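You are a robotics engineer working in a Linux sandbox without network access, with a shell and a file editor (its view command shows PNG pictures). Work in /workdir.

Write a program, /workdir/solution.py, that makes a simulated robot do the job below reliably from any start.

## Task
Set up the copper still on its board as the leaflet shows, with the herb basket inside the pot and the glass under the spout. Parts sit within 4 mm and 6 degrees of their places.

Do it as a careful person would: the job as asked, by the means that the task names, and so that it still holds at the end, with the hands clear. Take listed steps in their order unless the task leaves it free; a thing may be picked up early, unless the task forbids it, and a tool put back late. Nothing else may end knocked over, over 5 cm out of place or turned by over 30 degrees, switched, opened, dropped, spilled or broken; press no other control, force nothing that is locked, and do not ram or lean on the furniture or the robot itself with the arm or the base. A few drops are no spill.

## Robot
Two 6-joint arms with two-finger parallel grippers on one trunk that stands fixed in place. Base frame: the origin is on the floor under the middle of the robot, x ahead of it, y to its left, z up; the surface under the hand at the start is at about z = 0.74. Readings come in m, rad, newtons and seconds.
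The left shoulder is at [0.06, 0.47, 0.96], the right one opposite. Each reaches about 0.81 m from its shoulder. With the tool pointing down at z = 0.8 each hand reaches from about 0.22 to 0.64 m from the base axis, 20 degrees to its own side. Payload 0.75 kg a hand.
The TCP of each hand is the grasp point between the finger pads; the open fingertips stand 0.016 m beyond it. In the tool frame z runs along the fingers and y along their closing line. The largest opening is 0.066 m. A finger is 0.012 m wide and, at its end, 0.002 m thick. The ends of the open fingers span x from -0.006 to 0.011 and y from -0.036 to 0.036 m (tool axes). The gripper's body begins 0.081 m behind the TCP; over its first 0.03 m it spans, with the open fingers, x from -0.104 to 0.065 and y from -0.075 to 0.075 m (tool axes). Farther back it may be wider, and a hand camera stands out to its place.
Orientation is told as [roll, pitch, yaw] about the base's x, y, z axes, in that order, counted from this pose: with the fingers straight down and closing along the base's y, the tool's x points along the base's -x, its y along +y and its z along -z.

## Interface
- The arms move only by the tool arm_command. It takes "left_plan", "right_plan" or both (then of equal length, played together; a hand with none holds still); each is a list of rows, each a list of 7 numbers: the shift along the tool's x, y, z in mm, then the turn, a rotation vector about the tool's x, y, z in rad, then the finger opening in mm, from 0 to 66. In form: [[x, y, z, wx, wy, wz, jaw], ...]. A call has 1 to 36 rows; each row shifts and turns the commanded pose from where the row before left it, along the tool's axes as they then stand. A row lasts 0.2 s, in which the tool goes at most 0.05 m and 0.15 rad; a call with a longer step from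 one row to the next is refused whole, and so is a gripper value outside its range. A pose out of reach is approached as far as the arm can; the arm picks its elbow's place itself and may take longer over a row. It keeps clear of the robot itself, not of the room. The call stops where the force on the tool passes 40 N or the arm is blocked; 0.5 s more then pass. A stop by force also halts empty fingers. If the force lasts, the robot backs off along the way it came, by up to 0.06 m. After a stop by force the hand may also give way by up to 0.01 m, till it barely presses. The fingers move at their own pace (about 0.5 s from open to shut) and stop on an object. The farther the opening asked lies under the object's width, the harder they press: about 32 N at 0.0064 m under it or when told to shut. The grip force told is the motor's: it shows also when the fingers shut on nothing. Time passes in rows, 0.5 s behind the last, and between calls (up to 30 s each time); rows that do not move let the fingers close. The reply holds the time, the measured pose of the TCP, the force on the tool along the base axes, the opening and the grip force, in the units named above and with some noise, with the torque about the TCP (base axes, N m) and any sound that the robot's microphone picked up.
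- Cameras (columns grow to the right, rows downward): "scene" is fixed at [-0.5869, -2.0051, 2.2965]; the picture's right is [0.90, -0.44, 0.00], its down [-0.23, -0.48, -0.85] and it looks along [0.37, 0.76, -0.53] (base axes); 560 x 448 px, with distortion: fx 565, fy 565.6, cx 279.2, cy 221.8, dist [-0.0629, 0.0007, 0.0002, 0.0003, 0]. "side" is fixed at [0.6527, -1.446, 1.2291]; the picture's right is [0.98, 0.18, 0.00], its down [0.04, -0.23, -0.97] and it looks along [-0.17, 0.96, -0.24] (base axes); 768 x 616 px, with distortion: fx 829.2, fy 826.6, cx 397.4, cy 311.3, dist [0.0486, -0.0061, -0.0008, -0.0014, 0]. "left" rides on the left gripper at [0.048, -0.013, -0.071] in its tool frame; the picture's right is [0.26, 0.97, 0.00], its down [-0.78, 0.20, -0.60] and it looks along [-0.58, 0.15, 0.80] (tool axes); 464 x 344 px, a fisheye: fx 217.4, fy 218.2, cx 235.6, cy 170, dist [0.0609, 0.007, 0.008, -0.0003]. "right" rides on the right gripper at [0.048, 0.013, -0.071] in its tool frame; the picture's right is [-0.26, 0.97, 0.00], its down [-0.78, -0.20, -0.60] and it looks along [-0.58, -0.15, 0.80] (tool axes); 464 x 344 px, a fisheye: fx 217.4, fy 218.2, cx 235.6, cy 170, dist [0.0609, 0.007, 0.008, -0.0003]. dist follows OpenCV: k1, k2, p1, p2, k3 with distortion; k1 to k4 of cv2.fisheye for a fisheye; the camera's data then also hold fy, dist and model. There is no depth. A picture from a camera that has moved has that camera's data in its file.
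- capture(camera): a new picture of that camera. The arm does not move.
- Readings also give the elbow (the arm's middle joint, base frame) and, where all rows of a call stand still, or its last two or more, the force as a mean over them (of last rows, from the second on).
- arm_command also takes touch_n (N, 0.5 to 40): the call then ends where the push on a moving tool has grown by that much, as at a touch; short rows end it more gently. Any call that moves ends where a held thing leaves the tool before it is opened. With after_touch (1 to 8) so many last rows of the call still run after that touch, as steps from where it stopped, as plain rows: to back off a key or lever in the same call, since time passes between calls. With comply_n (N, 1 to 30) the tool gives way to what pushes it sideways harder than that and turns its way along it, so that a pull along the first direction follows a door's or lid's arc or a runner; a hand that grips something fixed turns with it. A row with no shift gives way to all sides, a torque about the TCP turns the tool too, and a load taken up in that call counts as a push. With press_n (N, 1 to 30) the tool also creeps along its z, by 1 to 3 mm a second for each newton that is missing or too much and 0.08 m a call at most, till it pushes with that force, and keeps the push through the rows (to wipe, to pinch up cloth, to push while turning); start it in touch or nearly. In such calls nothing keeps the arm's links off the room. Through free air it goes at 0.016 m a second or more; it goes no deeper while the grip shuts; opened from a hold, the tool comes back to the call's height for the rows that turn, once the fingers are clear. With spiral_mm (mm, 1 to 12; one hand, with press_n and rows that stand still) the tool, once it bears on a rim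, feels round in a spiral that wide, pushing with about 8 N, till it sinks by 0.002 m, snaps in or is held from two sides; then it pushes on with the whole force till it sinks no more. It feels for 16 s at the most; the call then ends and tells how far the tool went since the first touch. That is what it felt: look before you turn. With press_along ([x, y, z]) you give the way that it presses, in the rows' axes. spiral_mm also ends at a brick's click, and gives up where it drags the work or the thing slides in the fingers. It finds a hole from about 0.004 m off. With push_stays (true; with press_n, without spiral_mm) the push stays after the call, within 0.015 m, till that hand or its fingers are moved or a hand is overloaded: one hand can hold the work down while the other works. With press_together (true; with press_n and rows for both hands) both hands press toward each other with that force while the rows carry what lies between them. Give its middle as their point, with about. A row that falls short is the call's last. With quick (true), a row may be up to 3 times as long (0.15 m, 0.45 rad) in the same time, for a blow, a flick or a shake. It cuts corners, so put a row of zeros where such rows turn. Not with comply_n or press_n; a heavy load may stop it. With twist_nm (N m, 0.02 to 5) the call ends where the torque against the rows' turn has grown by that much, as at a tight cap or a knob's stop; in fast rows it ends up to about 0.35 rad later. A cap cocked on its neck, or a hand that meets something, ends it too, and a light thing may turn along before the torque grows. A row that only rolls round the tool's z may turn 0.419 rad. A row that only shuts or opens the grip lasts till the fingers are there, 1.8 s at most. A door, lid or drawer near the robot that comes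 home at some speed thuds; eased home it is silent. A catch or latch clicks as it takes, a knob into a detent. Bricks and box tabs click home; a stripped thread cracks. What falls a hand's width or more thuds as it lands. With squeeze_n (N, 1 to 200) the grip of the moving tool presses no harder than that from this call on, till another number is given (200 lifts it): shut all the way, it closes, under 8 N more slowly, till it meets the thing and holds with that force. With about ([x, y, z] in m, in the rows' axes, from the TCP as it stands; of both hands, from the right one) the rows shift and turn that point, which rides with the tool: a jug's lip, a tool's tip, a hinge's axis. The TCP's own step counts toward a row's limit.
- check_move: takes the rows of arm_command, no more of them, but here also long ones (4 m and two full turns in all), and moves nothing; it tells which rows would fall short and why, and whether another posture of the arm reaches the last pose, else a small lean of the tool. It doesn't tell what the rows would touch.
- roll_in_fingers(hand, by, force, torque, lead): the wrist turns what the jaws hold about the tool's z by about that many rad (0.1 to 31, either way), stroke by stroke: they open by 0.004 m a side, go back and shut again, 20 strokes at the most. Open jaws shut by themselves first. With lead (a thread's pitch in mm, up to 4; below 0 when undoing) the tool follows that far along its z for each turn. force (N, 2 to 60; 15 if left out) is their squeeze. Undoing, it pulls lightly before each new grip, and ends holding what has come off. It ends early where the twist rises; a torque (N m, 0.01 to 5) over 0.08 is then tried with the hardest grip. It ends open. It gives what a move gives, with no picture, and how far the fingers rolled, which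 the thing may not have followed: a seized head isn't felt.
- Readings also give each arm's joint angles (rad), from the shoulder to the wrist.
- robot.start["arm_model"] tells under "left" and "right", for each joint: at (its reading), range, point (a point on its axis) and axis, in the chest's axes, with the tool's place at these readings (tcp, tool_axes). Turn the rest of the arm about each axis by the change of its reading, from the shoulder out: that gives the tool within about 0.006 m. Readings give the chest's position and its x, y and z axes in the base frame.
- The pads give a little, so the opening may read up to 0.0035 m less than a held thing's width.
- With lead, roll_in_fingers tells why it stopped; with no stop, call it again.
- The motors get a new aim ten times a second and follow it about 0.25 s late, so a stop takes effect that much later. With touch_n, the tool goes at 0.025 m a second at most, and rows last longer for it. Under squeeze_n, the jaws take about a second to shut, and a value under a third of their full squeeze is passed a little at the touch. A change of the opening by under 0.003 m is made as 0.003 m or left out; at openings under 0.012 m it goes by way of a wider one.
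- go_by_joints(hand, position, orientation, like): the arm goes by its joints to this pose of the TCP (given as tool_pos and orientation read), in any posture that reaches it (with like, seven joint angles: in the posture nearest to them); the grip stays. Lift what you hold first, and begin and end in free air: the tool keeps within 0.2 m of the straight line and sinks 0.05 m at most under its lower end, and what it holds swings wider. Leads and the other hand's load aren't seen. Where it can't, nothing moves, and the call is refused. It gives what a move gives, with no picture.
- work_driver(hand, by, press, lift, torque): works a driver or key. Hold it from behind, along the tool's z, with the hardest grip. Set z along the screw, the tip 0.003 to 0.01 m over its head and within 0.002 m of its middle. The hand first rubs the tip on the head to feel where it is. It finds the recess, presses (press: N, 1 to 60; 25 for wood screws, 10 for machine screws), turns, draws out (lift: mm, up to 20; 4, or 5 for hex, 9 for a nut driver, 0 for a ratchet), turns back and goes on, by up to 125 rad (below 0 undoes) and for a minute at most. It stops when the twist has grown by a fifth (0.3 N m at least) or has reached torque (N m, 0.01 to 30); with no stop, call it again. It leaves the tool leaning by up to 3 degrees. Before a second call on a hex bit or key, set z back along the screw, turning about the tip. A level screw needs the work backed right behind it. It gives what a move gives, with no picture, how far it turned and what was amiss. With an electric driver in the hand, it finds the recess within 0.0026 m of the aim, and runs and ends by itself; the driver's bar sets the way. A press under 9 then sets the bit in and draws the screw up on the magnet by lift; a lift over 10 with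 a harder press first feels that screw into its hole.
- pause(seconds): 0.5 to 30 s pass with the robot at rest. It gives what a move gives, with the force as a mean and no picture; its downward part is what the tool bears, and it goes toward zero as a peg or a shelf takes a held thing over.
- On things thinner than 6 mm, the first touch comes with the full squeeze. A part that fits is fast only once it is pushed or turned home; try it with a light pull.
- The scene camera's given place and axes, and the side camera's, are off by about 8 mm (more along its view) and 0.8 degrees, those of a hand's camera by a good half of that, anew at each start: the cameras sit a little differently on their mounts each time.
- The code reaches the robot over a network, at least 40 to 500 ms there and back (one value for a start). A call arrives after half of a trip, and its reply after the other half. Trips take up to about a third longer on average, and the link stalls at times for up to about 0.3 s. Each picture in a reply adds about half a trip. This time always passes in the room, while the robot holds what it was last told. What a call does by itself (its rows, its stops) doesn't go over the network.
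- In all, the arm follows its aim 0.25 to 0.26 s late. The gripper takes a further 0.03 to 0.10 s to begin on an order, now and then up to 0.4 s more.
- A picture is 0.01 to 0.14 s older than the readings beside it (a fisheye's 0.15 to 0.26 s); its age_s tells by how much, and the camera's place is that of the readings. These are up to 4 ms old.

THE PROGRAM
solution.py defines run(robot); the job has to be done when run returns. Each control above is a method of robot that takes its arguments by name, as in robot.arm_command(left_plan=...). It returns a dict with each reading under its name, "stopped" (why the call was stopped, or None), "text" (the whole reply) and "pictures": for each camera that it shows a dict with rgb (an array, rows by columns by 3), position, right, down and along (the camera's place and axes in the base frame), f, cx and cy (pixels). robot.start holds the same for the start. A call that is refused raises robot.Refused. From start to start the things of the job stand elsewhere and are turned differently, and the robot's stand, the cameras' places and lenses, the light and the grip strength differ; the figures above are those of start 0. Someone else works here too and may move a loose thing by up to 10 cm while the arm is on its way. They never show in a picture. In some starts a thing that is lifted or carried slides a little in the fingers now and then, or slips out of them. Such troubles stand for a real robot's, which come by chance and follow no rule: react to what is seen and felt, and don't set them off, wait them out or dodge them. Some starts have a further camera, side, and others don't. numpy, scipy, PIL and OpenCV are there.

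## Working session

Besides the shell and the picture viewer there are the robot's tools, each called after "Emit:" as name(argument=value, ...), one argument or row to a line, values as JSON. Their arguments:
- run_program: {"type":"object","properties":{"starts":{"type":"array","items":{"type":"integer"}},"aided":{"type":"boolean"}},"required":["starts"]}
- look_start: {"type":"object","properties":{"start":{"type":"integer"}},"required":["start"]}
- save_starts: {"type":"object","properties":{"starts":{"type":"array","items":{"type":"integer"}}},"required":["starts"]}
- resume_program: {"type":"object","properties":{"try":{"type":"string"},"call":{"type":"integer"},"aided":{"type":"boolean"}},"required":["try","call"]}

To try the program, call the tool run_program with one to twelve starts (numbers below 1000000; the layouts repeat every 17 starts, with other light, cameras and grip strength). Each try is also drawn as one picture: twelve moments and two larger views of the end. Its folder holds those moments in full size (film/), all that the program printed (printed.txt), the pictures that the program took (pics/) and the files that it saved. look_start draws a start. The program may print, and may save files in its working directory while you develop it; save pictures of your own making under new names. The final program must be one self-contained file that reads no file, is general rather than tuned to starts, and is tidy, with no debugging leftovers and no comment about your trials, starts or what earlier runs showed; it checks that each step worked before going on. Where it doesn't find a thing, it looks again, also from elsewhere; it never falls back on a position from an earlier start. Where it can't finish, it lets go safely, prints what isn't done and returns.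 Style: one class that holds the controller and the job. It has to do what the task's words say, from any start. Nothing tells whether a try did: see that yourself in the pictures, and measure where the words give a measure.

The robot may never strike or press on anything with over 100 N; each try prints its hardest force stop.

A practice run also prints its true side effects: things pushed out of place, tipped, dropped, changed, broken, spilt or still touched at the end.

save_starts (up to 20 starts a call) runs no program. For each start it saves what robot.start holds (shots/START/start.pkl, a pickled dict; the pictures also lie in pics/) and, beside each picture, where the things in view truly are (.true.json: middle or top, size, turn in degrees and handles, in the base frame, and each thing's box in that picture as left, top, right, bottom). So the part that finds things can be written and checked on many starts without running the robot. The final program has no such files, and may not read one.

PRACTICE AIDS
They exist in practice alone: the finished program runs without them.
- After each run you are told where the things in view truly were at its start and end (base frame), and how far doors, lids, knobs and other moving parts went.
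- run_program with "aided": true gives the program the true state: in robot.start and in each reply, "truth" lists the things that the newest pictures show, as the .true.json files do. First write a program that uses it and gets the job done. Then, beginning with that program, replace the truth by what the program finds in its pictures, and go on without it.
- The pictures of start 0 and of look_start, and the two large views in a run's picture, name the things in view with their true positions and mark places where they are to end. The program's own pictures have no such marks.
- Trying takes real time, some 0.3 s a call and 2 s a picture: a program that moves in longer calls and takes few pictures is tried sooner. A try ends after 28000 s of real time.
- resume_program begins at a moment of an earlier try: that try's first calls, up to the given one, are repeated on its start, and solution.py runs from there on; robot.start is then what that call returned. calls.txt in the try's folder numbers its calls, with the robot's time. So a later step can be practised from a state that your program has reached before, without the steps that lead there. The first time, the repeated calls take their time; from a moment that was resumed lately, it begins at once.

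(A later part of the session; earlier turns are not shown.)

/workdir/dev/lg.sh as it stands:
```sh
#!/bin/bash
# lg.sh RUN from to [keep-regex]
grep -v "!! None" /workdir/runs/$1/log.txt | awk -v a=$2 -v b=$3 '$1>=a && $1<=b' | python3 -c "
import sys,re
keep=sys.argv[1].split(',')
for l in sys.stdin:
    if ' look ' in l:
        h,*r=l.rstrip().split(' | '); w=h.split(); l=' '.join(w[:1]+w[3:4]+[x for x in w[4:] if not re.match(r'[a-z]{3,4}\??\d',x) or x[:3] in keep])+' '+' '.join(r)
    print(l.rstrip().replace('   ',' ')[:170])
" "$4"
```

```bash
cd /workdir/dev; export OMP_NUM_THREADS=1 OPENBLAS_NUM_THREADS=1; for r in ../runs/01[56]_*/; do case $r in *start31/) continue;; esac; grep -o 'boar?\?[0-9]*' $r/log.txt | tr -d 'boar?' ; done | sort -n | awk '{a[NR]=$1} END{print NR,"board supports: min",a[1],a[2],a[3],a[5],a[10],"1%",a[int(NR/100)],"med",a[int(NR/2)]}'; ./lg.sh 016_start19 222 331 bas,pot | grep -v 'drive\|jaw' | sed 's/grip ([^)]*) w[0-9.]* //; s/ d([^)]*)//' | cut -c1-120
```

```text
1217 board supports: min 46 48 54 56 63 1% 64 med 82
223 l bask79 pot83 lean 1.2 true z760 tilt 1
223 t471 INSERT left basket
225 l pot70 bask77 seat (-2.0 0.0 52.8) lean 0.4 true z935 tilt 1
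227 r pot71 bask63 seat (-1.5 0.4 55.5) lean 0.4 true z937 tilt 1
227 t487 watch az 51 dip 15 d 0.21
229 l pot64 bask77 seat (-1.7 -0.5 47.2) lean 0.4 true z929 tilt 1
231 r pot87 bask67 seat (-0.4 -0.4 47.7) lean 0.3 true z930 tilt 1
231 t497 watch az 7 dip 2 d 0.26
233 l pot66 bask77 seat (-0.3 -1.0 42.1) lean 0.2 true z924 tilt 1
234 r pot84 bask71 seat (-0.5 -0.9 42.2) lean 0.2 true z924 tilt 1
237 l pot64 bask76 seat (-0.5 -1.1 41.5) lean 0.4 true z923 tilt 1
238 r pot84 bask71 seat (-0.6 -1.1 41.6) lean 0.4 true z923 tilt 1
243 l pot68 bask76 seat (-0.4 -0.0 41.2) lean 0.6 true z923 tilt 1
244 r pot84 bask75 seat (-0.5 0.0 41.4) lean 0.6 true z923 tilt 1
244 t511 LOWER left basket
246 l pot68 bask82 seat (-1.4 0.1 34.7) lean 1.4 true z917 tilt 1
247 r pot80 bask73 seat (-1.6 -0.0 35.0) lean 1.5 true z917 tilt 1
249 t517  MOVED trivet (-3.0 0.0 2.0) yaw -1.0 tilt 4
249 t517  MOVED pot (-8.0 1.0 2.0) yaw 0.0 tilt 4
249 l pot?34 bask46 seat (-2.3 -4.6 26.2) lean 1.9 true z909 tilt 16
250 r pot?50 bask?42 seat (-2.3 -4.6 26.2) lean 1.9 true z909 tilt 16
252 t520  MOVED trivet (4.0 0.0 -2.0) yaw 0.0 tilt 0
252 t520  MOVED pot (8.0 1.0 -2.0) yaw 0.0 tilt 0
252 l pot?45 bask?45 seat (-3.5 -2.9 46.2) lean 1.7 true z929 tilt 15
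253 l pot?45 bask72 seat (-13.0 4.5 48.0) lean 15.0 true z929 tilt 15
255 r pot78 bask51 seat (-12.8 4.7 48.4) lean 14.9 true z930 tilt 15
255 t529 watch az 81 dip 4 d 0.26
260 l pot52 bask70 seat (-1.6 -4.2 43.5) lean 0.5 true z926 tilt 1
261 r pot79 bask75 seat (-2.2 -4.0 43.5) lean 0.4 true z925 tilt 0
265 l pot57 bask70 seat (-0.8 -0.9 41.4) lean 0.3 true z924 tilt 0
266 r pot82 bask64 seat (-1.4 -0.7 41.6) lean 0.2 true z924 tilt 0
271 l pot55 bask71 seat (-0.2 1.1 39.2) lean 0.2 true z921 tilt 0
272 r pot84 bask64 seat (-0.6 1.2 39.2) lean 0.3 true z921 tilt 0
275 l pot63 bask72 seat (-0.1 0.0 41.8) lean 0.4 true z924 tilt 0
276 r pot78 bask72 seat (-0.4 0.2 41.9) lean 0.4 true z924 tilt 0
276 t555 LOWER left basket
278 l pot68 bask77 seat (-1.1 1.3 35.0) lean 0.5 true z917 tilt 0
279 r pot81 bask81 seat (-1.3 1.4 35.3) lean 0.4 true z918 tilt 0
281 t561  MOVED trivet (-2.0 0.0 1.0) yaw 0.0 tilt 3
281 t561  MOVED pot (-5.0 0.0 1.0) yaw 0.0 tilt 3
281 l pot?45 bask52 seat (-2.5 -2.0 28.9) lean 2.6 true z912 tilt 11
282 r pot?34 bask?44 seat (-2.5 -2.0 28.9) lean 2.6 true z912 tilt 11
284 t564  MOVED trivet (2.0 0.0 -1.0) yaw 0.0 tilt 0
284 t564  MOVED pot (6.0 0.0 -1.0) yaw 0.0 tilt 0
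284 l pot54 bask46 seat (-4.5 -2.3 44.0) lean 3.0 true z927 tilt 11
286 r pot73 bask?39 seat (-3.0 -2.5 44.4) lean 2.9 true z928 tilt 11
286 t569 watch az 26 dip 16 d 0.26
289 l pot65 bask47 seat (-2.5 -0.8 42.2) lean 0.6 true z925 tilt 8
290 r pot74 bask?41 seat (-2.5 -0.8 42.2) lean 0.6 true z925 tilt 8
291 l pot69 bask79 seat (-7.6 3.9 41.3) lean 10.0 true z925 tilt 8
292 r pot75 bask?40 seat (-7.6 3.9 41.3) lean 10.0 true z926 tilt 8
293 l pot70 bask78 seat (-8.6 4.6 43.7) lean 10.2 true z926 tilt 8
294 r pot76 bask68 seat (-8.6 4.6 43.8) lean 10.1 true z926 tilt 8
299 l pot68 bask70 seat (-3.6 -0.8 39.5) lean 1.0 true z922 tilt 1
300 r pot77 bask69 seat (-4.2 -0.4 39.2) lean 1.1 true z921 tilt 1
305 l pot56 bask72 seat (-0.5 -0.2 42.4) lean 1.2 true z924 tilt 2
306 r pot73 bask72 seat (-0.8 0.1 42.4) lean 1.2 true z924 tilt 2
311 l pot74 bask72 seat (-1.6 0.0 41.9) lean 1.5 true z924 tilt 2
312 r pot73 bask72 seat (-1.7 0.1 41.8) lean 1.4 true z924 tilt 2
317 l pot71 bask70 seat (-3.7 -0.7 39.1) lean 2.1 true z921 tilt 2
317 t607 LOWER left basket
319 l pot72 bask70 seat (-2.4 1.4 34.2) lean 3.6 true z916 tilt 2
320 r pot81 bask76 seat (-2.1 1.2 34.3) lean 3.5 true z916 tilt 2
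322 l pot76 bask74 seat (-2.6 0.1 15.2) lean 4.9 true z898 tilt 2
323 r pot74 bask55 seat (-2.2 -0.1 15.6) lean 4.6 true z898 tilt 2
325 l pot76 bask70 seat (0.4 0.9 0.9) lean 4.5 true z883 tilt 2
326 r pot71 bask56 seat (0.4 0.9 1.1) lean 4.2 true z883 tilt 2
326 t616 LET_GO left basket
328 l pot67 bask84 seat (2.0 -0.3 0.2) lean 1.4 true z882 tilt 0
329 t622 INSPECT basket
330 l pot77 bask69 seat (2.2 -0.5 -0.0) lean 1.0 true z882 tilt 0
331 r pot77 bask60 seat (1.1 0.3 0.3) lean 1.1 true z882 tilt 0
331 t622 ===== head wall 778
331 t622 PICK left head tilt 45 at (0.0 0.0 92.0) from (57.2 55.1 74.0) q (-0.5 0.7 1.4 0.8 1.2 -2.0)
```

```bash
cd /workdir; ls; ls src dev; wc -l src/*; cat dev/cfg.py; cat dev/build.py; cat dev/ed.py
```

```text
dev
pics
runs
shots
solution.py
src
start0
dev:
_all.py
a.png
b.png
ba.pkl
ba.py
ba2.pkl
ba2.py
build.py
c.png
c1.py
cfg.py
coarse.pkl
crop.py
d1.py
d2.py
e1.py
e2.py
ed.py
f1.py
f2.py
f3.py
f4.py
fb.py
fm.py
fr.py
fr2.py
geom.py
h1.py
lg.sh
lib.py
m0.png
m1.png
m1.py
m2.png
m2.py
m_basket.png
m_board.png
m_burner.png
m_cooler.png
m_glass.png
m_head.png
m_pipe.png
m_pot.png
m_rest.png
m_thermometer.png
m_trivet.png
off.py
p1.py
p2.py
p3.py
p4.py
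p5.py
p6.py
par.json
q1.py
r1.py
r2.py
s1.py
s2.py
shapes.py
sheet.py
sum.py
t1.py
t2.py
t3.py
t4.py
t5.py
t6.py
t7.py
t8.py
tail_log.py
tail_palm.py
tail_probe.py
tail_survey.py
tour_005_start12.pkl
tour_005_start3.pkl
truth.py
us_005_start12_left.png
us_005_start12_right.png
us_005_start3_left.png
us_005_start3_right.png
v.py
x1.py
x2.py
x3.py
xbase.py
zo.py
zoom.py

src:
1_geometry.py
2_parts.py
3_arm.py
4_vision.py
5_grasps.py
6a_belief.py
6b_find.py
6c_move.py
6d_plan.py
6e_job.py
   295 src/1_geometry.py
    80 src/2_parts.py
   149 src/3_arm.py
   266 src/4_vision.py
   168 src/5_grasps.py
   239 src/6a_belief.py
   168 src/6b_find.py
   183 src/6c_move.py
   184 src/6d_plan.py
   410 src/6e_job.py
  2142 total
CFG.update(wall=2400,until='burner')
import glob,sys
src=''.join(open(f).read() for f in sorted(glob.glob('/workdir/src/*.py')))
tail=''.join(open('/workdir/dev/'+f).read()+'\n' for f in sys.argv[1:])
open('/workdir/solution.py','w').write(src+('\n\n'+tail if tail else ''))
def sub(f,a,b):
    f='/workdir/src/'+[x for x in __import__('os').listdir('/workdir/src') if x.startswith(f)][0]
    s=open(f).read(); assert s.count(a)==1,(f,a,s.count(a)); open(f,'w').write(s.replace(a,b))
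def rep(f,a,b,new):
    f='/workdir/src/'+[x for x in __import__('os').listdir('/workdir/src') if x.startswith(f)][0]
    s=open(f).read(); i=s.index(a); j=s.index(b,i+1) if b else len(s); open(f,'w').write(s[:i]+new+s[j:])
```

```bash
cd /workdir; cat src/1_geometry.py src/2_parts.py src/3_arm.py
```

```text
"""Sets up the copper still on its board, in the order of the leaflet.

The hand cameras are matched against outline models of the parts. One Kalman
filter holds the errors of both arms and the poses of all parts. One hand
carries a part while the other hand's camera watches it go into its seat.
"""
from collections import Counter
from contextlib import suppress
from types import SimpleNamespace

import cv2
import numpy as np
from scipy.interpolate import CubicSpline
from scipy.linalg import block_diag
from scipy.sparse.csgraph import dijkstra
from scipy.spatial import ConvexHull, cKDTree
from scipy.spatial.transform import Rotation

MM = 1e-3
DEG = np.pi / 180
UP = np.array([0.0, 0.0, 1.0])
TABLE = 0.74


# ---------------------------------------------------------------- frames

def unit(v):
    return v / (np.linalg.norm(v, axis=-1, keepdims=True) + 1e-12)


def skew(v):
    return np.array([[0, -v[2], v[1]], [v[2], 0, -v[0]], [-v[1], v[0], 0]])


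def rotation(v):
    return cv2.Rodrigues(np.array(v, float))[0]


def frame(position=(0, 0, 0), axes=np.eye(3)):
    pose = np.eye(4)
    pose[:3, :3], pose[:3, 3] = axes, position
    return pose


def spin(angle):
    return frame(axes=rotation([0, 0, angle]))


def raised(pose, height):
    return frame(UP * height) @ pose


def inverse(pose):
    return frame(-pose[:3, :3].T @ pose[:3, 3], pose[:3, :3].T)


def apply(pose, points):
    return points @ pose[:3, :3].T + pose[:3, 3]


def nudge(twist):
    """The frame reached by a shift and a rotation vector."""
    return frame(twist[:3], rotation(twist[3:]))


def gap(a, b):
    """The twist that nudges frame a onto frame b."""
    step = inverse(a) @ b
    return np.r_[step[:3, 3], Rotation.from_matrix(step[:3, :3]).as_rotvec()]


def carried(pose):
    """Turns a twist of a frame into the twist of `pose`, which rides on it."""
    back = pose[:3, :3].T
    return np.block([[back, -back @ skew(pose[:3, 3])], [np.zeros((3, 3)), back]])


def heading(pose):
    return np.arctan2(pose[1, 0] - pose[0, 1], pose[0, 0] + pose[1, 1])


def lean(pose):
    return np.arccos(np.clip(pose[2, 2], -1, 1))


def levelled(pose):
    return frame(pose[:3, 3]) @ spin(heading(pose))


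def wrapped(angle, period=2 * np.pi):
    return (angle + period / 2) % period - period / 2


def between(a, b, step=0.015, turn=0.1):
    """Frames on the straight way from a to b, without a."""
    twist = gap(a, b)
    count = int(max(np.linalg.norm(twist[:3]) / step, np.linalg.norm(twist[3:]) / turn)) + 1
    return [a @ nudge(twist * (i + 1) / count) for i in range(count)]


def spread(shift, turn):
    """A pose covariance from deviations in mm and degrees."""
    return np.diag(np.r_[np.ones(3) * shift * MM, np.ones(3) * turn * DEG] ** 2)


# ---------------------------------------------------------------- solids
# A solid has smooth skins, sharp creases and a signed distance. Sizes are given in mm.

def curve(points, density=3):
    points = np.array(points, float)
    length = np.r_[0, np.cumsum(np.linalg.norm(np.diff(points, axis=0), axis=1))]
    at = np.interp(np.arange(density * (len(points) - 1) + 1) / density, np.arange(len(points)), length)
    return [tuple(p) for p in CubicSpline(length, points, bc_type="natural")(at)]


def solid(skins, creases, distance, low, high, faces=()):
    return SimpleNamespace(skins=skins, creases=creases, distance=distance, low=low, high=high, faces=faces)


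def turned(outline, hidden=(), at=(0, 0), arc=(0, 360)):
    """A solid of revolution. Its (radius, height) outline runs anticlockwise; `hidden` closes it unseen."""
    p = np.array([*outline, *hidden], float) * MM
    centre = np.array([*at, 0]) * MM
    radius = p[:, 0].max()
    angles = np.radians(np.linspace(*arc, int(np.clip(round(radius / MM / 6) * 12, 24, 96)) + 1))
    out = np.c_[np.cos(angles), np.sin(angles), 0 * angles]

    def sweep(rows):
        return rows[:, None, :1] * out + rows[:, None, 1:] * UP

    side = np.roll(p, -1, 0) - p
    normal = unit(side[:, ::-1] * [1, -1])
    sharp = (normal * np.roll(normal, 1, 0)).sum(1) < 0.8
    corner = unit(normal + np.roll(normal, 1, 0))
    skins, creases = [], []
    for i in range(len(outline)):
        j, length = (i + 1) % len(p), np.linalg.norm(side[i])
        if j < len(outline) and p[i, 0] + p[j, 0] > 0:
            t = np.linspace(0, 1, int(length / (2 * MM)) + 2)[:, None]
            a, b = (normal[i] if sharp[k] or length > 9 * MM else corner[k] for k in (i, j))
            skins.append((sweep(p[i] + t * side[i]) + centre, sweep(unit(a + t * (b - a)))))
        if sharp[i] and p[i, 0] > 0:
            creases.append((sweep(p[[i]])[0] + centre, sweep(corner[[i]])[0], np.cross(UP, out)))

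    cell = 0.25 * MM
    origin = np.array([0, p[:, 1].min() - 12 * MM])
    size = ((p.max(0) + 12 * MM - origin) / cell).astype(int) + 1
    inside = np.zeros(size[::-1], np.uint8)
    cv2.fillPoly(inside, [np.round((p - origin) / cell * 16).astype(np.int32)], 1, shift=4)
    field = cell * (cv2.distanceTransform(1 - inside, cv2.DIST_L2, 5) - cv2.distanceTransform(inside, cv2.DIST_L2, 5))

    def distance(points):
        x, y, z = (points - centre).T
        place = (np.c_[np.hypot(x, y), z] - origin) / cell
        index = np.clip(np.round(place), 0, size - 1).astype(int)
        result = field[index[:, 1], index[:, 0]] + np.linalg.norm(place - index, axis=1) * cell
        if arc != (0, 360):
            in_gap = (np.degrees(np.arctan2(y, x)) - arc[0]) % 360 > arc[1] - arc[0]
            result[in_gap] = np.maximum(result[in_gap], 2 * MM)
        return result

    return solid(skins, creases, distance,
                 centre + [-radius, -radius, p[:, 1].min()], centre + [radius, radius, p[:, 1].max()])


def ring(inner, outer, bottom, top, **place):
    return turned([(inner, bottom), (outer, bottom), (outer, top), (inner, top)], **place)


def rod(radius, bottom, top, **place):
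    return turned([(0, bottom), (radius, bottom), (radius, top), (0, top)], **place)


def tube(path, first_radius, last_radius):
    p, radii = np.array(path, float) * MM, np.linspace(first_radius, last_radius, len(path)) * MM
    across = unit(np.cross(p[-1] - p[0], p[len(p) // 2] - p[0]))
    inward = np.cross(unit(np.gradient(p, axis=0)), across)
    angles = np.linspace(0, 2 * np.pi, 25)[:, None]
    normals = np.cos(angles) * across + np.sin(angles) * inward[:, None]
    tree = cKDTree(p)

    def distance(points):
        far, nearest = tree.query(points)
        return far - radii[nearest]

    return solid([(p[:, None] + radii[:, None, None] * normals, normals)], [], distance,
                 p.min(0) - radii.max(), p.max(0) + radii.max())


def straight_crease(a, b, outward, spacing=2.5 * MM):
    count = int(np.linalg.norm(b - a) / spacing) + 1
    t = (np.arange(count)[:, None] + 0.5) / count
    return a + t * (b - a), np.tile(unit(outward), (count, 1)), np.tile(unit(b - a), (count, 1))


def convex(corners):
    p = np.array(corners, float) * MM
    hull = ConvexHull(p)
    normals = hull.equations[:, :3]
    creases = [straight_crease(*p[np.delete(face, k)], normals[i] + normals[j])
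               for i, (face, others) in enumerate(zip(hull.simplices, hull.neighbors))
               for k, j in enumerate(others) if j > i and normals[i] @ normals[j] < 0.9]
    planes = np.unique(hull.equations.round(9), axis=0)
    faces = []
    for a, b, c in p[hull.simplices]:
        u, v = np.meshgrid(*(np.linspace(0, 1, int(np.linalg.norm(e - a) / (6 * MM)) + 2) for e in (b, c)))
        faces.append(a + np.outer(u[u + v <= 1], b - a) + np.outer(v[u + v <= 1], c - a))
    return solid([], creases, lambda points: (points @ planes[:, :3].T + planes[:, 3]).max(1),
                 p.min(0), p.max(0), faces)


def slab(length, width, height, bevel):
    """A block with rounded edges."""
    half, radius = np.array([length, width, height]) * MM / 2, bevel * MM
    core, centre = half - radius, UP * half[2]
    around = np.linspace(0, 2 * np.pi, 24, endpoint=False)
    skins = []
    for axis in range(3):
        normals = np.roll(np.c_[0 * around, np.cos(around + 0.1), np.sin(around + 0.1)], axis, 1)[[*range(24), 0]]
        along = np.outer(np.linspace(-core[axis], core[axis], int(core[axis] / (1.2 * MM)) + 2), np.eye(3)[axis])
        skins.append((centre + along[:, None] + np.sign(normals) * core + radius * normals,
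                      np.tile(normals, (len(along), 1, 1))))

    def distance(points):
        beyond = np.abs(points - centre) - core
        return np.linalg.norm(np.maximum(beyond, 0), axis=1) + np.minimum(beyond.max(1), 0) - radius

    top = np.mgrid[-half[0]:half[0]:6 * MM, -half[1]:half[1]:6 * MM, 2 * half[2]:1:1].reshape(3, -1).T
    return solid(skins, [], distance, centre - half, centre + half, [top])


def shape(*solids):
    """Joins solids. `cloud` samples the surface for collision tests."""
    points, normals, links, count = [np.zeros((0, 3))], [np.zeros((0, 3))], [np.zeros((0, 2), int)], 0
    for skin, skin_normals in (skin for s in solids for skin in s.skins):
        index = np.arange(skin[..., 0].size).reshape(skin.shape[:2]) + count
        links += [np.c_[index[:-1].ravel(), index[1:].ravel()], np.c_[index[:, :-1].ravel(), index[:, 1:].ravel()]]
        points.append(skin.reshape(-1, 3))
        normals.append(skin_normals.reshape(-1, 3))
        count += index.size
    crease, outward, along = (np.concatenate([points[0], *(c[k] for s in solids for c in s.creases)]) for k in range(3))
    cloud = np.concatenate([crease, *points, *(face for s in solids for face in s.faces)])
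    cloud = cloud[np.unique(np.floor(cloud / (5 * MM)), axis=0, return_index=True)[1]]
    return SimpleNamespace(solids=solids, points=np.concatenate(points), normals=np.concatenate(normals),
                           links=np.concatenate(links), crease=crease, outward=outward, along=along, cloud=cloud,
                           low=np.min([s.low for s in solids], 0), high=np.max([s.high for s in solids], 0))


def distance_to(model, points, limit=0.03):
    """Signed distances of points from a shape, cut off at `limit`."""
    result = np.full(len(points), limit)
    for s in model.solids:
        near = np.flatnonzero(((points > s.low - limit) & (points < s.high + limit)).all(1))
        if len(near):
            result[near] = np.minimum(result[near], s.distance(points[near]))
    return result


def distance_table(model, cell, limit=0.03):
    """A faster form of distance_to for a shape that is asked often."""
    low = model.low - limit
    size = np.ceil((model.high + limit - low) / cell).astype(int) + 1
    table = distance_to(model, np.indices(size).reshape(3, -1).T * cell + low, limit).reshape(size)
    return lambda points: table[tuple(np.clip(((points - low) / cell + 0.5).astype(int), 0, size - 1).T)]


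def contour(model, eye):
    """Points on the outlines and creases seen from `eye`, their normals across the view, and the way out."""
    facing = ((model.points - eye) * model.normals).sum(1)
    i, j = model.links[facing[model.links[:, 0]] * facing[model.links[:, 1]] < 0].T
    t = (facing[i] / (facing[i] - facing[j]))[:, None]
    points = model.points[i] + t * (model.points[j] - model.points[i])
    normals = unit(model.normals[i] + t * (model.normals[j] - model.normals[i]))
    across = unit(np.cross(model.crease - eye, model.along))
    across *= np.where((across * model.outward).sum(1) < 0, -1, 1)[:, None]
    return np.r_[points, model.crease], np.r_[normals, across], np.r_[normals, model.outward]


def blocked(model, eye, points, margin=0.0):
    """Which of the points the shape hides from `eye`."""
    length = np.linalg.norm(eye - points, axis=1)
    way = (eye - points) / length[:, None] + 1e-12
    hit = np.zeros(len(points), bool)
    for s in model.solids:
        a, b = (s.low - margin - points) / way, (s.high + margin - points) / way
        enter, leave = np.maximum(np.minimum(a, b).max(1), 0), np.minimum(np.maximum(a, b).min(1), length)
        rays = np.flatnonzero((leave > enter) & ~hit)
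        t = enter[rays]
        while len(rays):
            room = s.distance(points[rays] + t[:, None] * way[rays]) - margin
            hit[rays[room < 0]] = True
            t = t + np.maximum(room, 0.8 * MM)
            going = (room >= 0) & (t < leave[rays])
            rays, t = rays[going], t[going]
    return hit


# ---------------------------------------------------------------- the parts
# Each part's frame lies in the middle of its foot, z up.

POT_AT, COOLER_AT, GLASS_AT = (-78.2, 18.1), (81.9, 18.0), (81.9, -55.3)
LEGS = [(46 * np.cos(a), 46 * np.sin(a)) for a in np.radians([90, 210, 330])]
PIPE_SPAN = 160

SHAPES = {
    "board": shape(
        slab(300, 180, 18, 3),
        ring(25.5, 27.8, 18, 23.8, at=POT_AT),
        *[ring(4.4, 7.7, 18, 25.8, at=np.add(POT_AT, leg)) for leg in LEGS],
        ring(19.4, 21.8, 18, 23.8, at=GLASS_AT),
        turned([(0, 18), (33.7, 18), (33.7, 25.9), (16.6, 36.1), (16.5, 40), (21.3, 57.7), (14.8, 81.5), (23, 82.5),
                (44.3, 90.9), (44.3, 100), (0, 100)], at=COOLER_AT),
        ring(41.4, 43.3, 100, 116, at=COOLER_AT, arc=(-79, 259))),
    "burner": shape(turned([(0, 0), (23.4, 0), (24.1, 1.2), *curve([(24.1, 20.7), (20.1, 26), (15, 28.8), (7, 29.3)]),
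                            (7, 35.3), (2.9, 35.3), (2.9, 42), (0, 42)])),
    "trivet": shape(ring(42.3, 49.9, 54.4, 66), *[rod(3.3, 0, 54.4, at=leg) for leg in LEGS]),
    "pot": shape(turned([(0, 0), *curve([(40.9, 0), (53.7, 10), (59.3, 24), (60.4, 38), (57.2, 52), (48, 66),
                                         (35.6, 76.2), (26.4, 80.4)]), (26.4, 104), (24.6, 104)],
                        hidden=[(24.6, 55), (0, 55)])),
    "basket": shape(turned([(0, 0), (23.2, 0), (23.2, 38.2), (27.2, 38.2), (27.2, 39.4), (20.5, 39.4)],
                           hidden=[(20.5, 2), (0, 2)]),
                    turned([(2.2, 34), (2.2, 46), (4.1, 46), (7, 48.3), (7, 61.7), (4.9, 64), (0, 64)],
                           hidden=[(0, 2), (2.2, 2)])),
    "head": shape(turned([(28, 0), (30.1, 0), *curve([(30.1, 16), (38.6, 25), (40.2, 38), (37.1, 51), (25.5, 63),
                                                      (16.2, 73), (10.7, 79.5)]), (10.7, 102), (7.7, 102)],
                         hidden=[(7.7, 70), (0, 70), (0, 45), (28, 40)])),
    "glass": shape(turned([(0, 0), (18, 0), (21.8, 55)], hidden=[(20, 55), (16.5, 7), (0, 7)])),
    "cooler": shape(turned([(0, 0), (39.8, 0), (39.8, 69.5), (41.3, 72.2), (36.7, 72.2)], hidden=[(37, 55), (0, 55)]),
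                    turned([(9, 75), (9, 97), (7, 97)], hidden=[(7, 55), (9, 55)]),
                    tube(curve([(0, -39, 9.9), (0, -50, 9.9), (0, -60, 9.7), (0, -67, 8.6), (0, -72.9, 4.9)], 4),
                         3.5, 3.5)),
    "pipe": shape(turned([(11.8, 74.5), (14.7, 74.5), (14.7, 92.8), (8.6, 103.2), (6.5, 116), (6, 116.2), (6, 136),
                          (3.5, 136)], hidden=[(3.5, 106), (0, 106), (0, 90), (11.8, 90)]),
                  tube(curve([(4, 0, 108), (25, 0, 115.4), (50, 0, 117), (75, 0, 110.8), (100, 0, 100.4),
                              (125, 0, 84.8), (149.7, 0, 60), (160, 0, 36), (PIPE_SPAN, 0, 18)], 10), 7.3, 4.7),
                  turned([(0, 0), (4.8, 0), (4.8, 18)], hidden=[(4, 22), (0, 22)], at=(PIPE_SPAN, 0))),
    "thermometer": shape(turned([(0, 29.7), (15.2, 29.7), (17, 32.2), (17, 40.6), (16, 42), (0, 42)]),
                         turned([(0, 0), (1.2, 0), (2.2, 3.5), (2.2, 29.7), (0, 29.7)])),
    "holder": shape(turned([(0, 0), (20, 0), (20, 4.5), (8.8, 4.5), (8.8, 27), (0, 27)])),
    "rest": shape(slab(220, 60, 12, 3), rod(10.6, 12, 102, at=(-80, 0)), ring(6.3, 13, 12, 24.2, at=(80, 0))),
}

COLOUR_OF = {"board": "dark wood", "rest": "pale wood", "pot": "copper", "cooler": "copper", "head": "copper",
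             "pipe": "copper", "trivet": "iron", "basket": "brass", "burner": "brass", "glass": "green",
             "holder": "pale wood", "thermometer": "white"}
# After what turn about its upright a part looks the same again; the others are round.
PERIOD = {"board": 2 * np.pi, "rest": 2 * np.pi, "pipe": 2 * np.pi, "cooler": 2 * np.pi, "trivet": 2 * np.pi / 3}
LONG = ("board", "rest", "pipe")
PIPE_ON_REST = 12 * MM


def turns_of(name, step):
    period = PERIOD.get(name, 2 * np.pi)
    return np.arange(0, period - 1e-6, step)


def middle_of(name):
    return (SHAPES[name].low + SHAPES[name].high) / 2


def laid(name, turn):
    """The pose of a part that is turned by a rotation vector and lies on the table, its middle over the origin."""
    pose = frame(axes=rotation(turn)) @ frame(-middle_of(name))
    return raised(pose, TABLE - apply(pose, SHAPES[name].cloud)[:, 2].min())


def stances(name, fallen):
    """The ways in which a part stands on the table, or else may lie there after a fall."""
    if not fallen:
        foot = frame(UP * (TABLE + PIPE_ON_REST * (name == "pipe")))
        return [foot @ spin(angle) for angle in turns_of(name, 6 * DEG)[:None if name in LONG else 1]]
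    if name == "pipe":
        return [spin(angle) @ laid(name, [side * np.pi / 2, 0, 0]) for side in (1, -1) for angle in turns_of(name, 0.17)]
    return [laid(name, [np.pi, 0, 0])] + [spin(angle) @ laid(name, [tilt * DEG, 0, 0])
                                          for tilt in (-40, -65, -90, -115, -140) for angle in np.arange(0, 6.28, 0.35)]


# ---------------------------------------------------------------- the arms

HANDS = ("left", "right")
OTHER = {"left": "right", "right": "left"}
SIDE = {"left": 1, "right": -1}
SHOULDER = {hand: np.array([0.06, 0.47 * SIDE[hand], 0.96]) for hand in HANDS}
SENSE = {"left": np.array([-1, 1, 1, -1, 1, -1]), "right": np.ones(6)}
UPPER_ARM, FOREARM, WRIST = np.array([0.06, 0, 0.3]), 0.3, 0.2
LINK_RADIUS = 0.052
CROOK = np.arctan2(UPPER_ARM[0], UPPER_ARM[2])
JOINT_LOW = np.array([-3.054, -1.815, 0.035, -3.054, -1.833, -3.054])
JOINT_HIGH = np.array([3.054, 1.222, 3.107, 3.054, 2.199, 3.054])
FINGERS_DOWN = np.diag([-1.0, 1, -1])
OPEN = 0.066


def aimed(azimuth, tilt):
    """Tool axes: fingers down, then tilted toward the azimuth; they close level."""
    return rotation([0, 0, azimuth]) @ rotation([0, -tilt, 0]) @ FINGERS_DOWN


def linkage(hand, joints):
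    """The tool frame and, for each joint, its axis and a point on it."""
    q = joints * SENSE[hand]
    waist = rotation([0, 0, q[0]])
    elbow = SHOULDER[hand] + waist @ rotation([0, q[1], 0]) @ UPPER_ARM
    forearm = waist @ rotation([0, q[1] + q[2], 0])
    wrist = elbow + FOREARM * forearm[:, 2]
    rolled = forearm @ rotation([0, 0, q[3]])
    axes = rolled @ rotation([0, q[4], 0]) @ rotation([0, 0, q[5]])
    return SimpleNamespace(
        tool=frame(wrist + WRIST * axes[:, 2], axes), elbow=elbow, wrist=wrist,
        axes=np.array([UP, waist[:, 1], waist[:, 1], forearm[:, 2], rolled[:, 1], axes[:, 2]]) * SENSE[hand][:, None],
        points=np.array([SHOULDER[hand], SHOULDER[hand], elbow, wrist, wrist, wrist]))


def joints_for(hand, tools):
    """The joint angles for tool frames, elbow up; an unreachable frame gives a straight arm."""
    wrist = tools[..., :3, 3] - WRIST * tools[..., :3, 2] - SHOULDER[hand]
    x, y, z = np.moveaxis(wrist, -1, 0)
    upper = np.linalg.norm(UPPER_ARM)
    bend = np.arccos(np.clip((x * x + y * y + z * z - upper ** 2 - FOREARM ** 2) / (2 * upper * FOREARM), -1, 1))
    waist = np.arctan2(y, x)
    pitch = np.arctan2(np.hypot(x, y), z) - np.arctan2(FOREARM * np.sin(bend), upper + FOREARM * np.cos(bend))
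    cw, sw, cp, sp = np.cos(waist), np.sin(waist), np.cos(pitch + bend), np.sin(pitch + bend)
    forearm = np.stack([np.stack(row, -1) for row in
                        [(cw * cp, sw * cp, -sp), (-sw, cw, 0 * cw), (cw * sp, sw * sp, cp)]], -2)
    rest = forearm @ tools[..., :3, :3]
    return SENSE[hand] * np.stack([
        waist, pitch - CROOK, bend + CROOK, np.arctan2(rest[..., 1, 2], rest[..., 0, 2]),
        np.arccos(np.clip(rest[..., 2, 2], -1, 1)), np.arctan2(rest[..., 2, 1], -rest[..., 2, 0])], -1)


def strain(joints, spare=0.0):
    """How awkward postures are: infinite at the limits, and near a straight elbow or wrist."""
    bend, wrist = joints[..., 2] - CROOK, joints[..., 4]
    room = np.minimum(joints - JOINT_LOW, JOINT_HIGH - joints).min(-1)
    cost = (6 * np.maximum(1.0 - bend, 0) ** 2 + 8 * np.maximum(0.55 - wrist, 0) ** 2
            + 4 * np.maximum(0.5 - room, 0) ** 2 + (room < 0.04) + 0.03 * np.abs(joints[..., 3]) + 0.02 * np.abs(joints[..., 5]))
    return np.where((bend > 0.36 + spare) & (wrist > 0.2 + spare) & (room > 0.012 + spare), cost, np.inf)


def torques_of(chain, centre, mass):
    arms = centre - chain.points
    return 9.8 * mass * (chain.axes[:, 1] * arms[:, 0] - chain.axes[:, 0] * arms[:, 1])


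def weight_torques(hand, chain):
    """What the weight of the links asks of each joint, in N m."""
    return (torques_of(chain, (SHOULDER[hand] + chain.elbow) / 2, 0.8) * (np.arange(6) < 2)
            + torques_of(chain, (chain.elbow + chain.wrist) / 2, 0.8) * (np.arange(6) < 3)
            + torques_of(chain, apply(chain.tool, np.array([-0.01, 0, -0.12])), 0.7))


def servo_lag(weight, load):
    """How far a joint's aim has to lead it: the middle of its band of friction, and half that band's width."""
    middle = -np.array([0, 2, 2, 0, 1, 0]) - [0, 3.4, 3, 0, 0, 0] * weight - [0, 3.8, 4.4, 100, 27, 96] * load
    band = np.array([2.3, 7.5, 6.5, 2.5, 3, 1]) + [0, 1.85, 0, 0, 0, 0] * np.abs(weight + load)
    return middle / 1000, band / 1000


# The finger on the tool's +y side; y counts from the opening at the fingertips.
FINGER_PIECES = [
    [(-2, 0, 16), (8, 0, 16), (-2, 2, 16), (8, 2, 16), (19, 5.5, -38), (19, 25.7, -38),
     (-27, 7, -54), (-27, 14, -54), (-12, 26, -54), (19, 31, -54)],
    [(x, y, z) for x, z in [(19.5, -38), (24, -45), (26, -52), (24, -58), (0, -58)] for y in (6.5, 31)],
    [(x, y, z) for x in (-28, 20) for y in (7, 34) for z in (-54, -90)],
]
FINGER_EDGES = [  # two ends and the way out of the finger
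    [(-1.8, 0, 16), (-26.9, 7, -53), (-1, -1, 0)],
    [(-2, 0, 16), (7.9, 0.1, 16), (0, -1, 1)],
    [(8, 2.1, 16), (18.6, 25.7, -37.9), (1, 1, 0.5)],
    [(9.7, 6.4, -43.6), (4.6, 3.5, -17), (-1, -1, 0)],
]


def finger(side):
    mirror = np.array([1, side, 1])
    model = shape(*[convex(np.array(piece) * mirror) for piece in FINGER_PIECES])
    model.hulls = [np.concatenate([crease[0] for crease in s.creases]) for s in model.solids]
    return model


def finger_edges(width):
    """The straight edges of both fingers, by which a hand's camera finds its own place."""
    creases = [straight_crease(*(np.array([a, b]) * MM + [0, width / 2, 0]) * [1, side, 1],
                               np.array(out) * [1, side, 1], 1.5 * MM)
               for a, b, out in FINGER_EDGES for side in (1, -1)]
    model = shape(solid([], creases, None, np.zeros(3), np.zeros(3)))
    model.solids = ()
    return model


FINGER = {side: finger(side) for side in (1, -1)}
PALM_PIECES = [  # the rail, the wrist, the camera on its bracket, and the fisheye
    [(x, y, z) for x in (-32, 28) for y in (-75, 75) for z in (-100, -81)],
    [(x, y, z) for x in (-32, 28) for y in (-30, 30) for z in (-215, -100)],
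    [(x, y, z) for x, z in [(-30, -112), (-30, -146), (-100, -100), (-112, -128), (-75, -146)] for y in (-23, 23)],
    [(x, y, z) for x, z in [(66, -79), (56, -66), (28, -80), (28, -90), (50, -89)] for y in (-24, 24)],
]
PALM = shape(*map(convex, PALM_PIECES))
PALM_CORNERS = np.concatenate(PALM_PIECES) * MM
FINGER_CORNERS = np.concatenate(FINGER_PIECES) * MM


def hand_pieces(tool, width):
    """The shapes of a hand, each with its frame."""
    return [(PALM, tool)] + [(FINGER[side], tool @ frame([0, side * width / 2, 0])) for side in (1, -1)]


FINGER_DISTANCE = distance_table(FINGER[1], 1.5 * MM)
PALM_DISTANCE = distance_table(PALM, 2 * MM)


def hand_room(tool, width, points):
    """The least distance of points from a hand."""
    local = apply(inverse(tool), points)
    local = local[((local > PALM.low - 0.03) & (local < [0.095, 0.105, 0.045])).all(1)]
    if not len(local):
        return 0.03
    beside = np.c_[local[:, 0], np.abs(local[:, 1]) - width / 2, local[:, 2]]
    return min(PALM_DISTANCE(local).min(), FINGER_DISTANCE(beside).min())


def finger_corners(width):
    corners = FINGER_CORNERS + [0, width / 2, 0]
    return np.r_[corners, corners * [1, -1, 1]]
```

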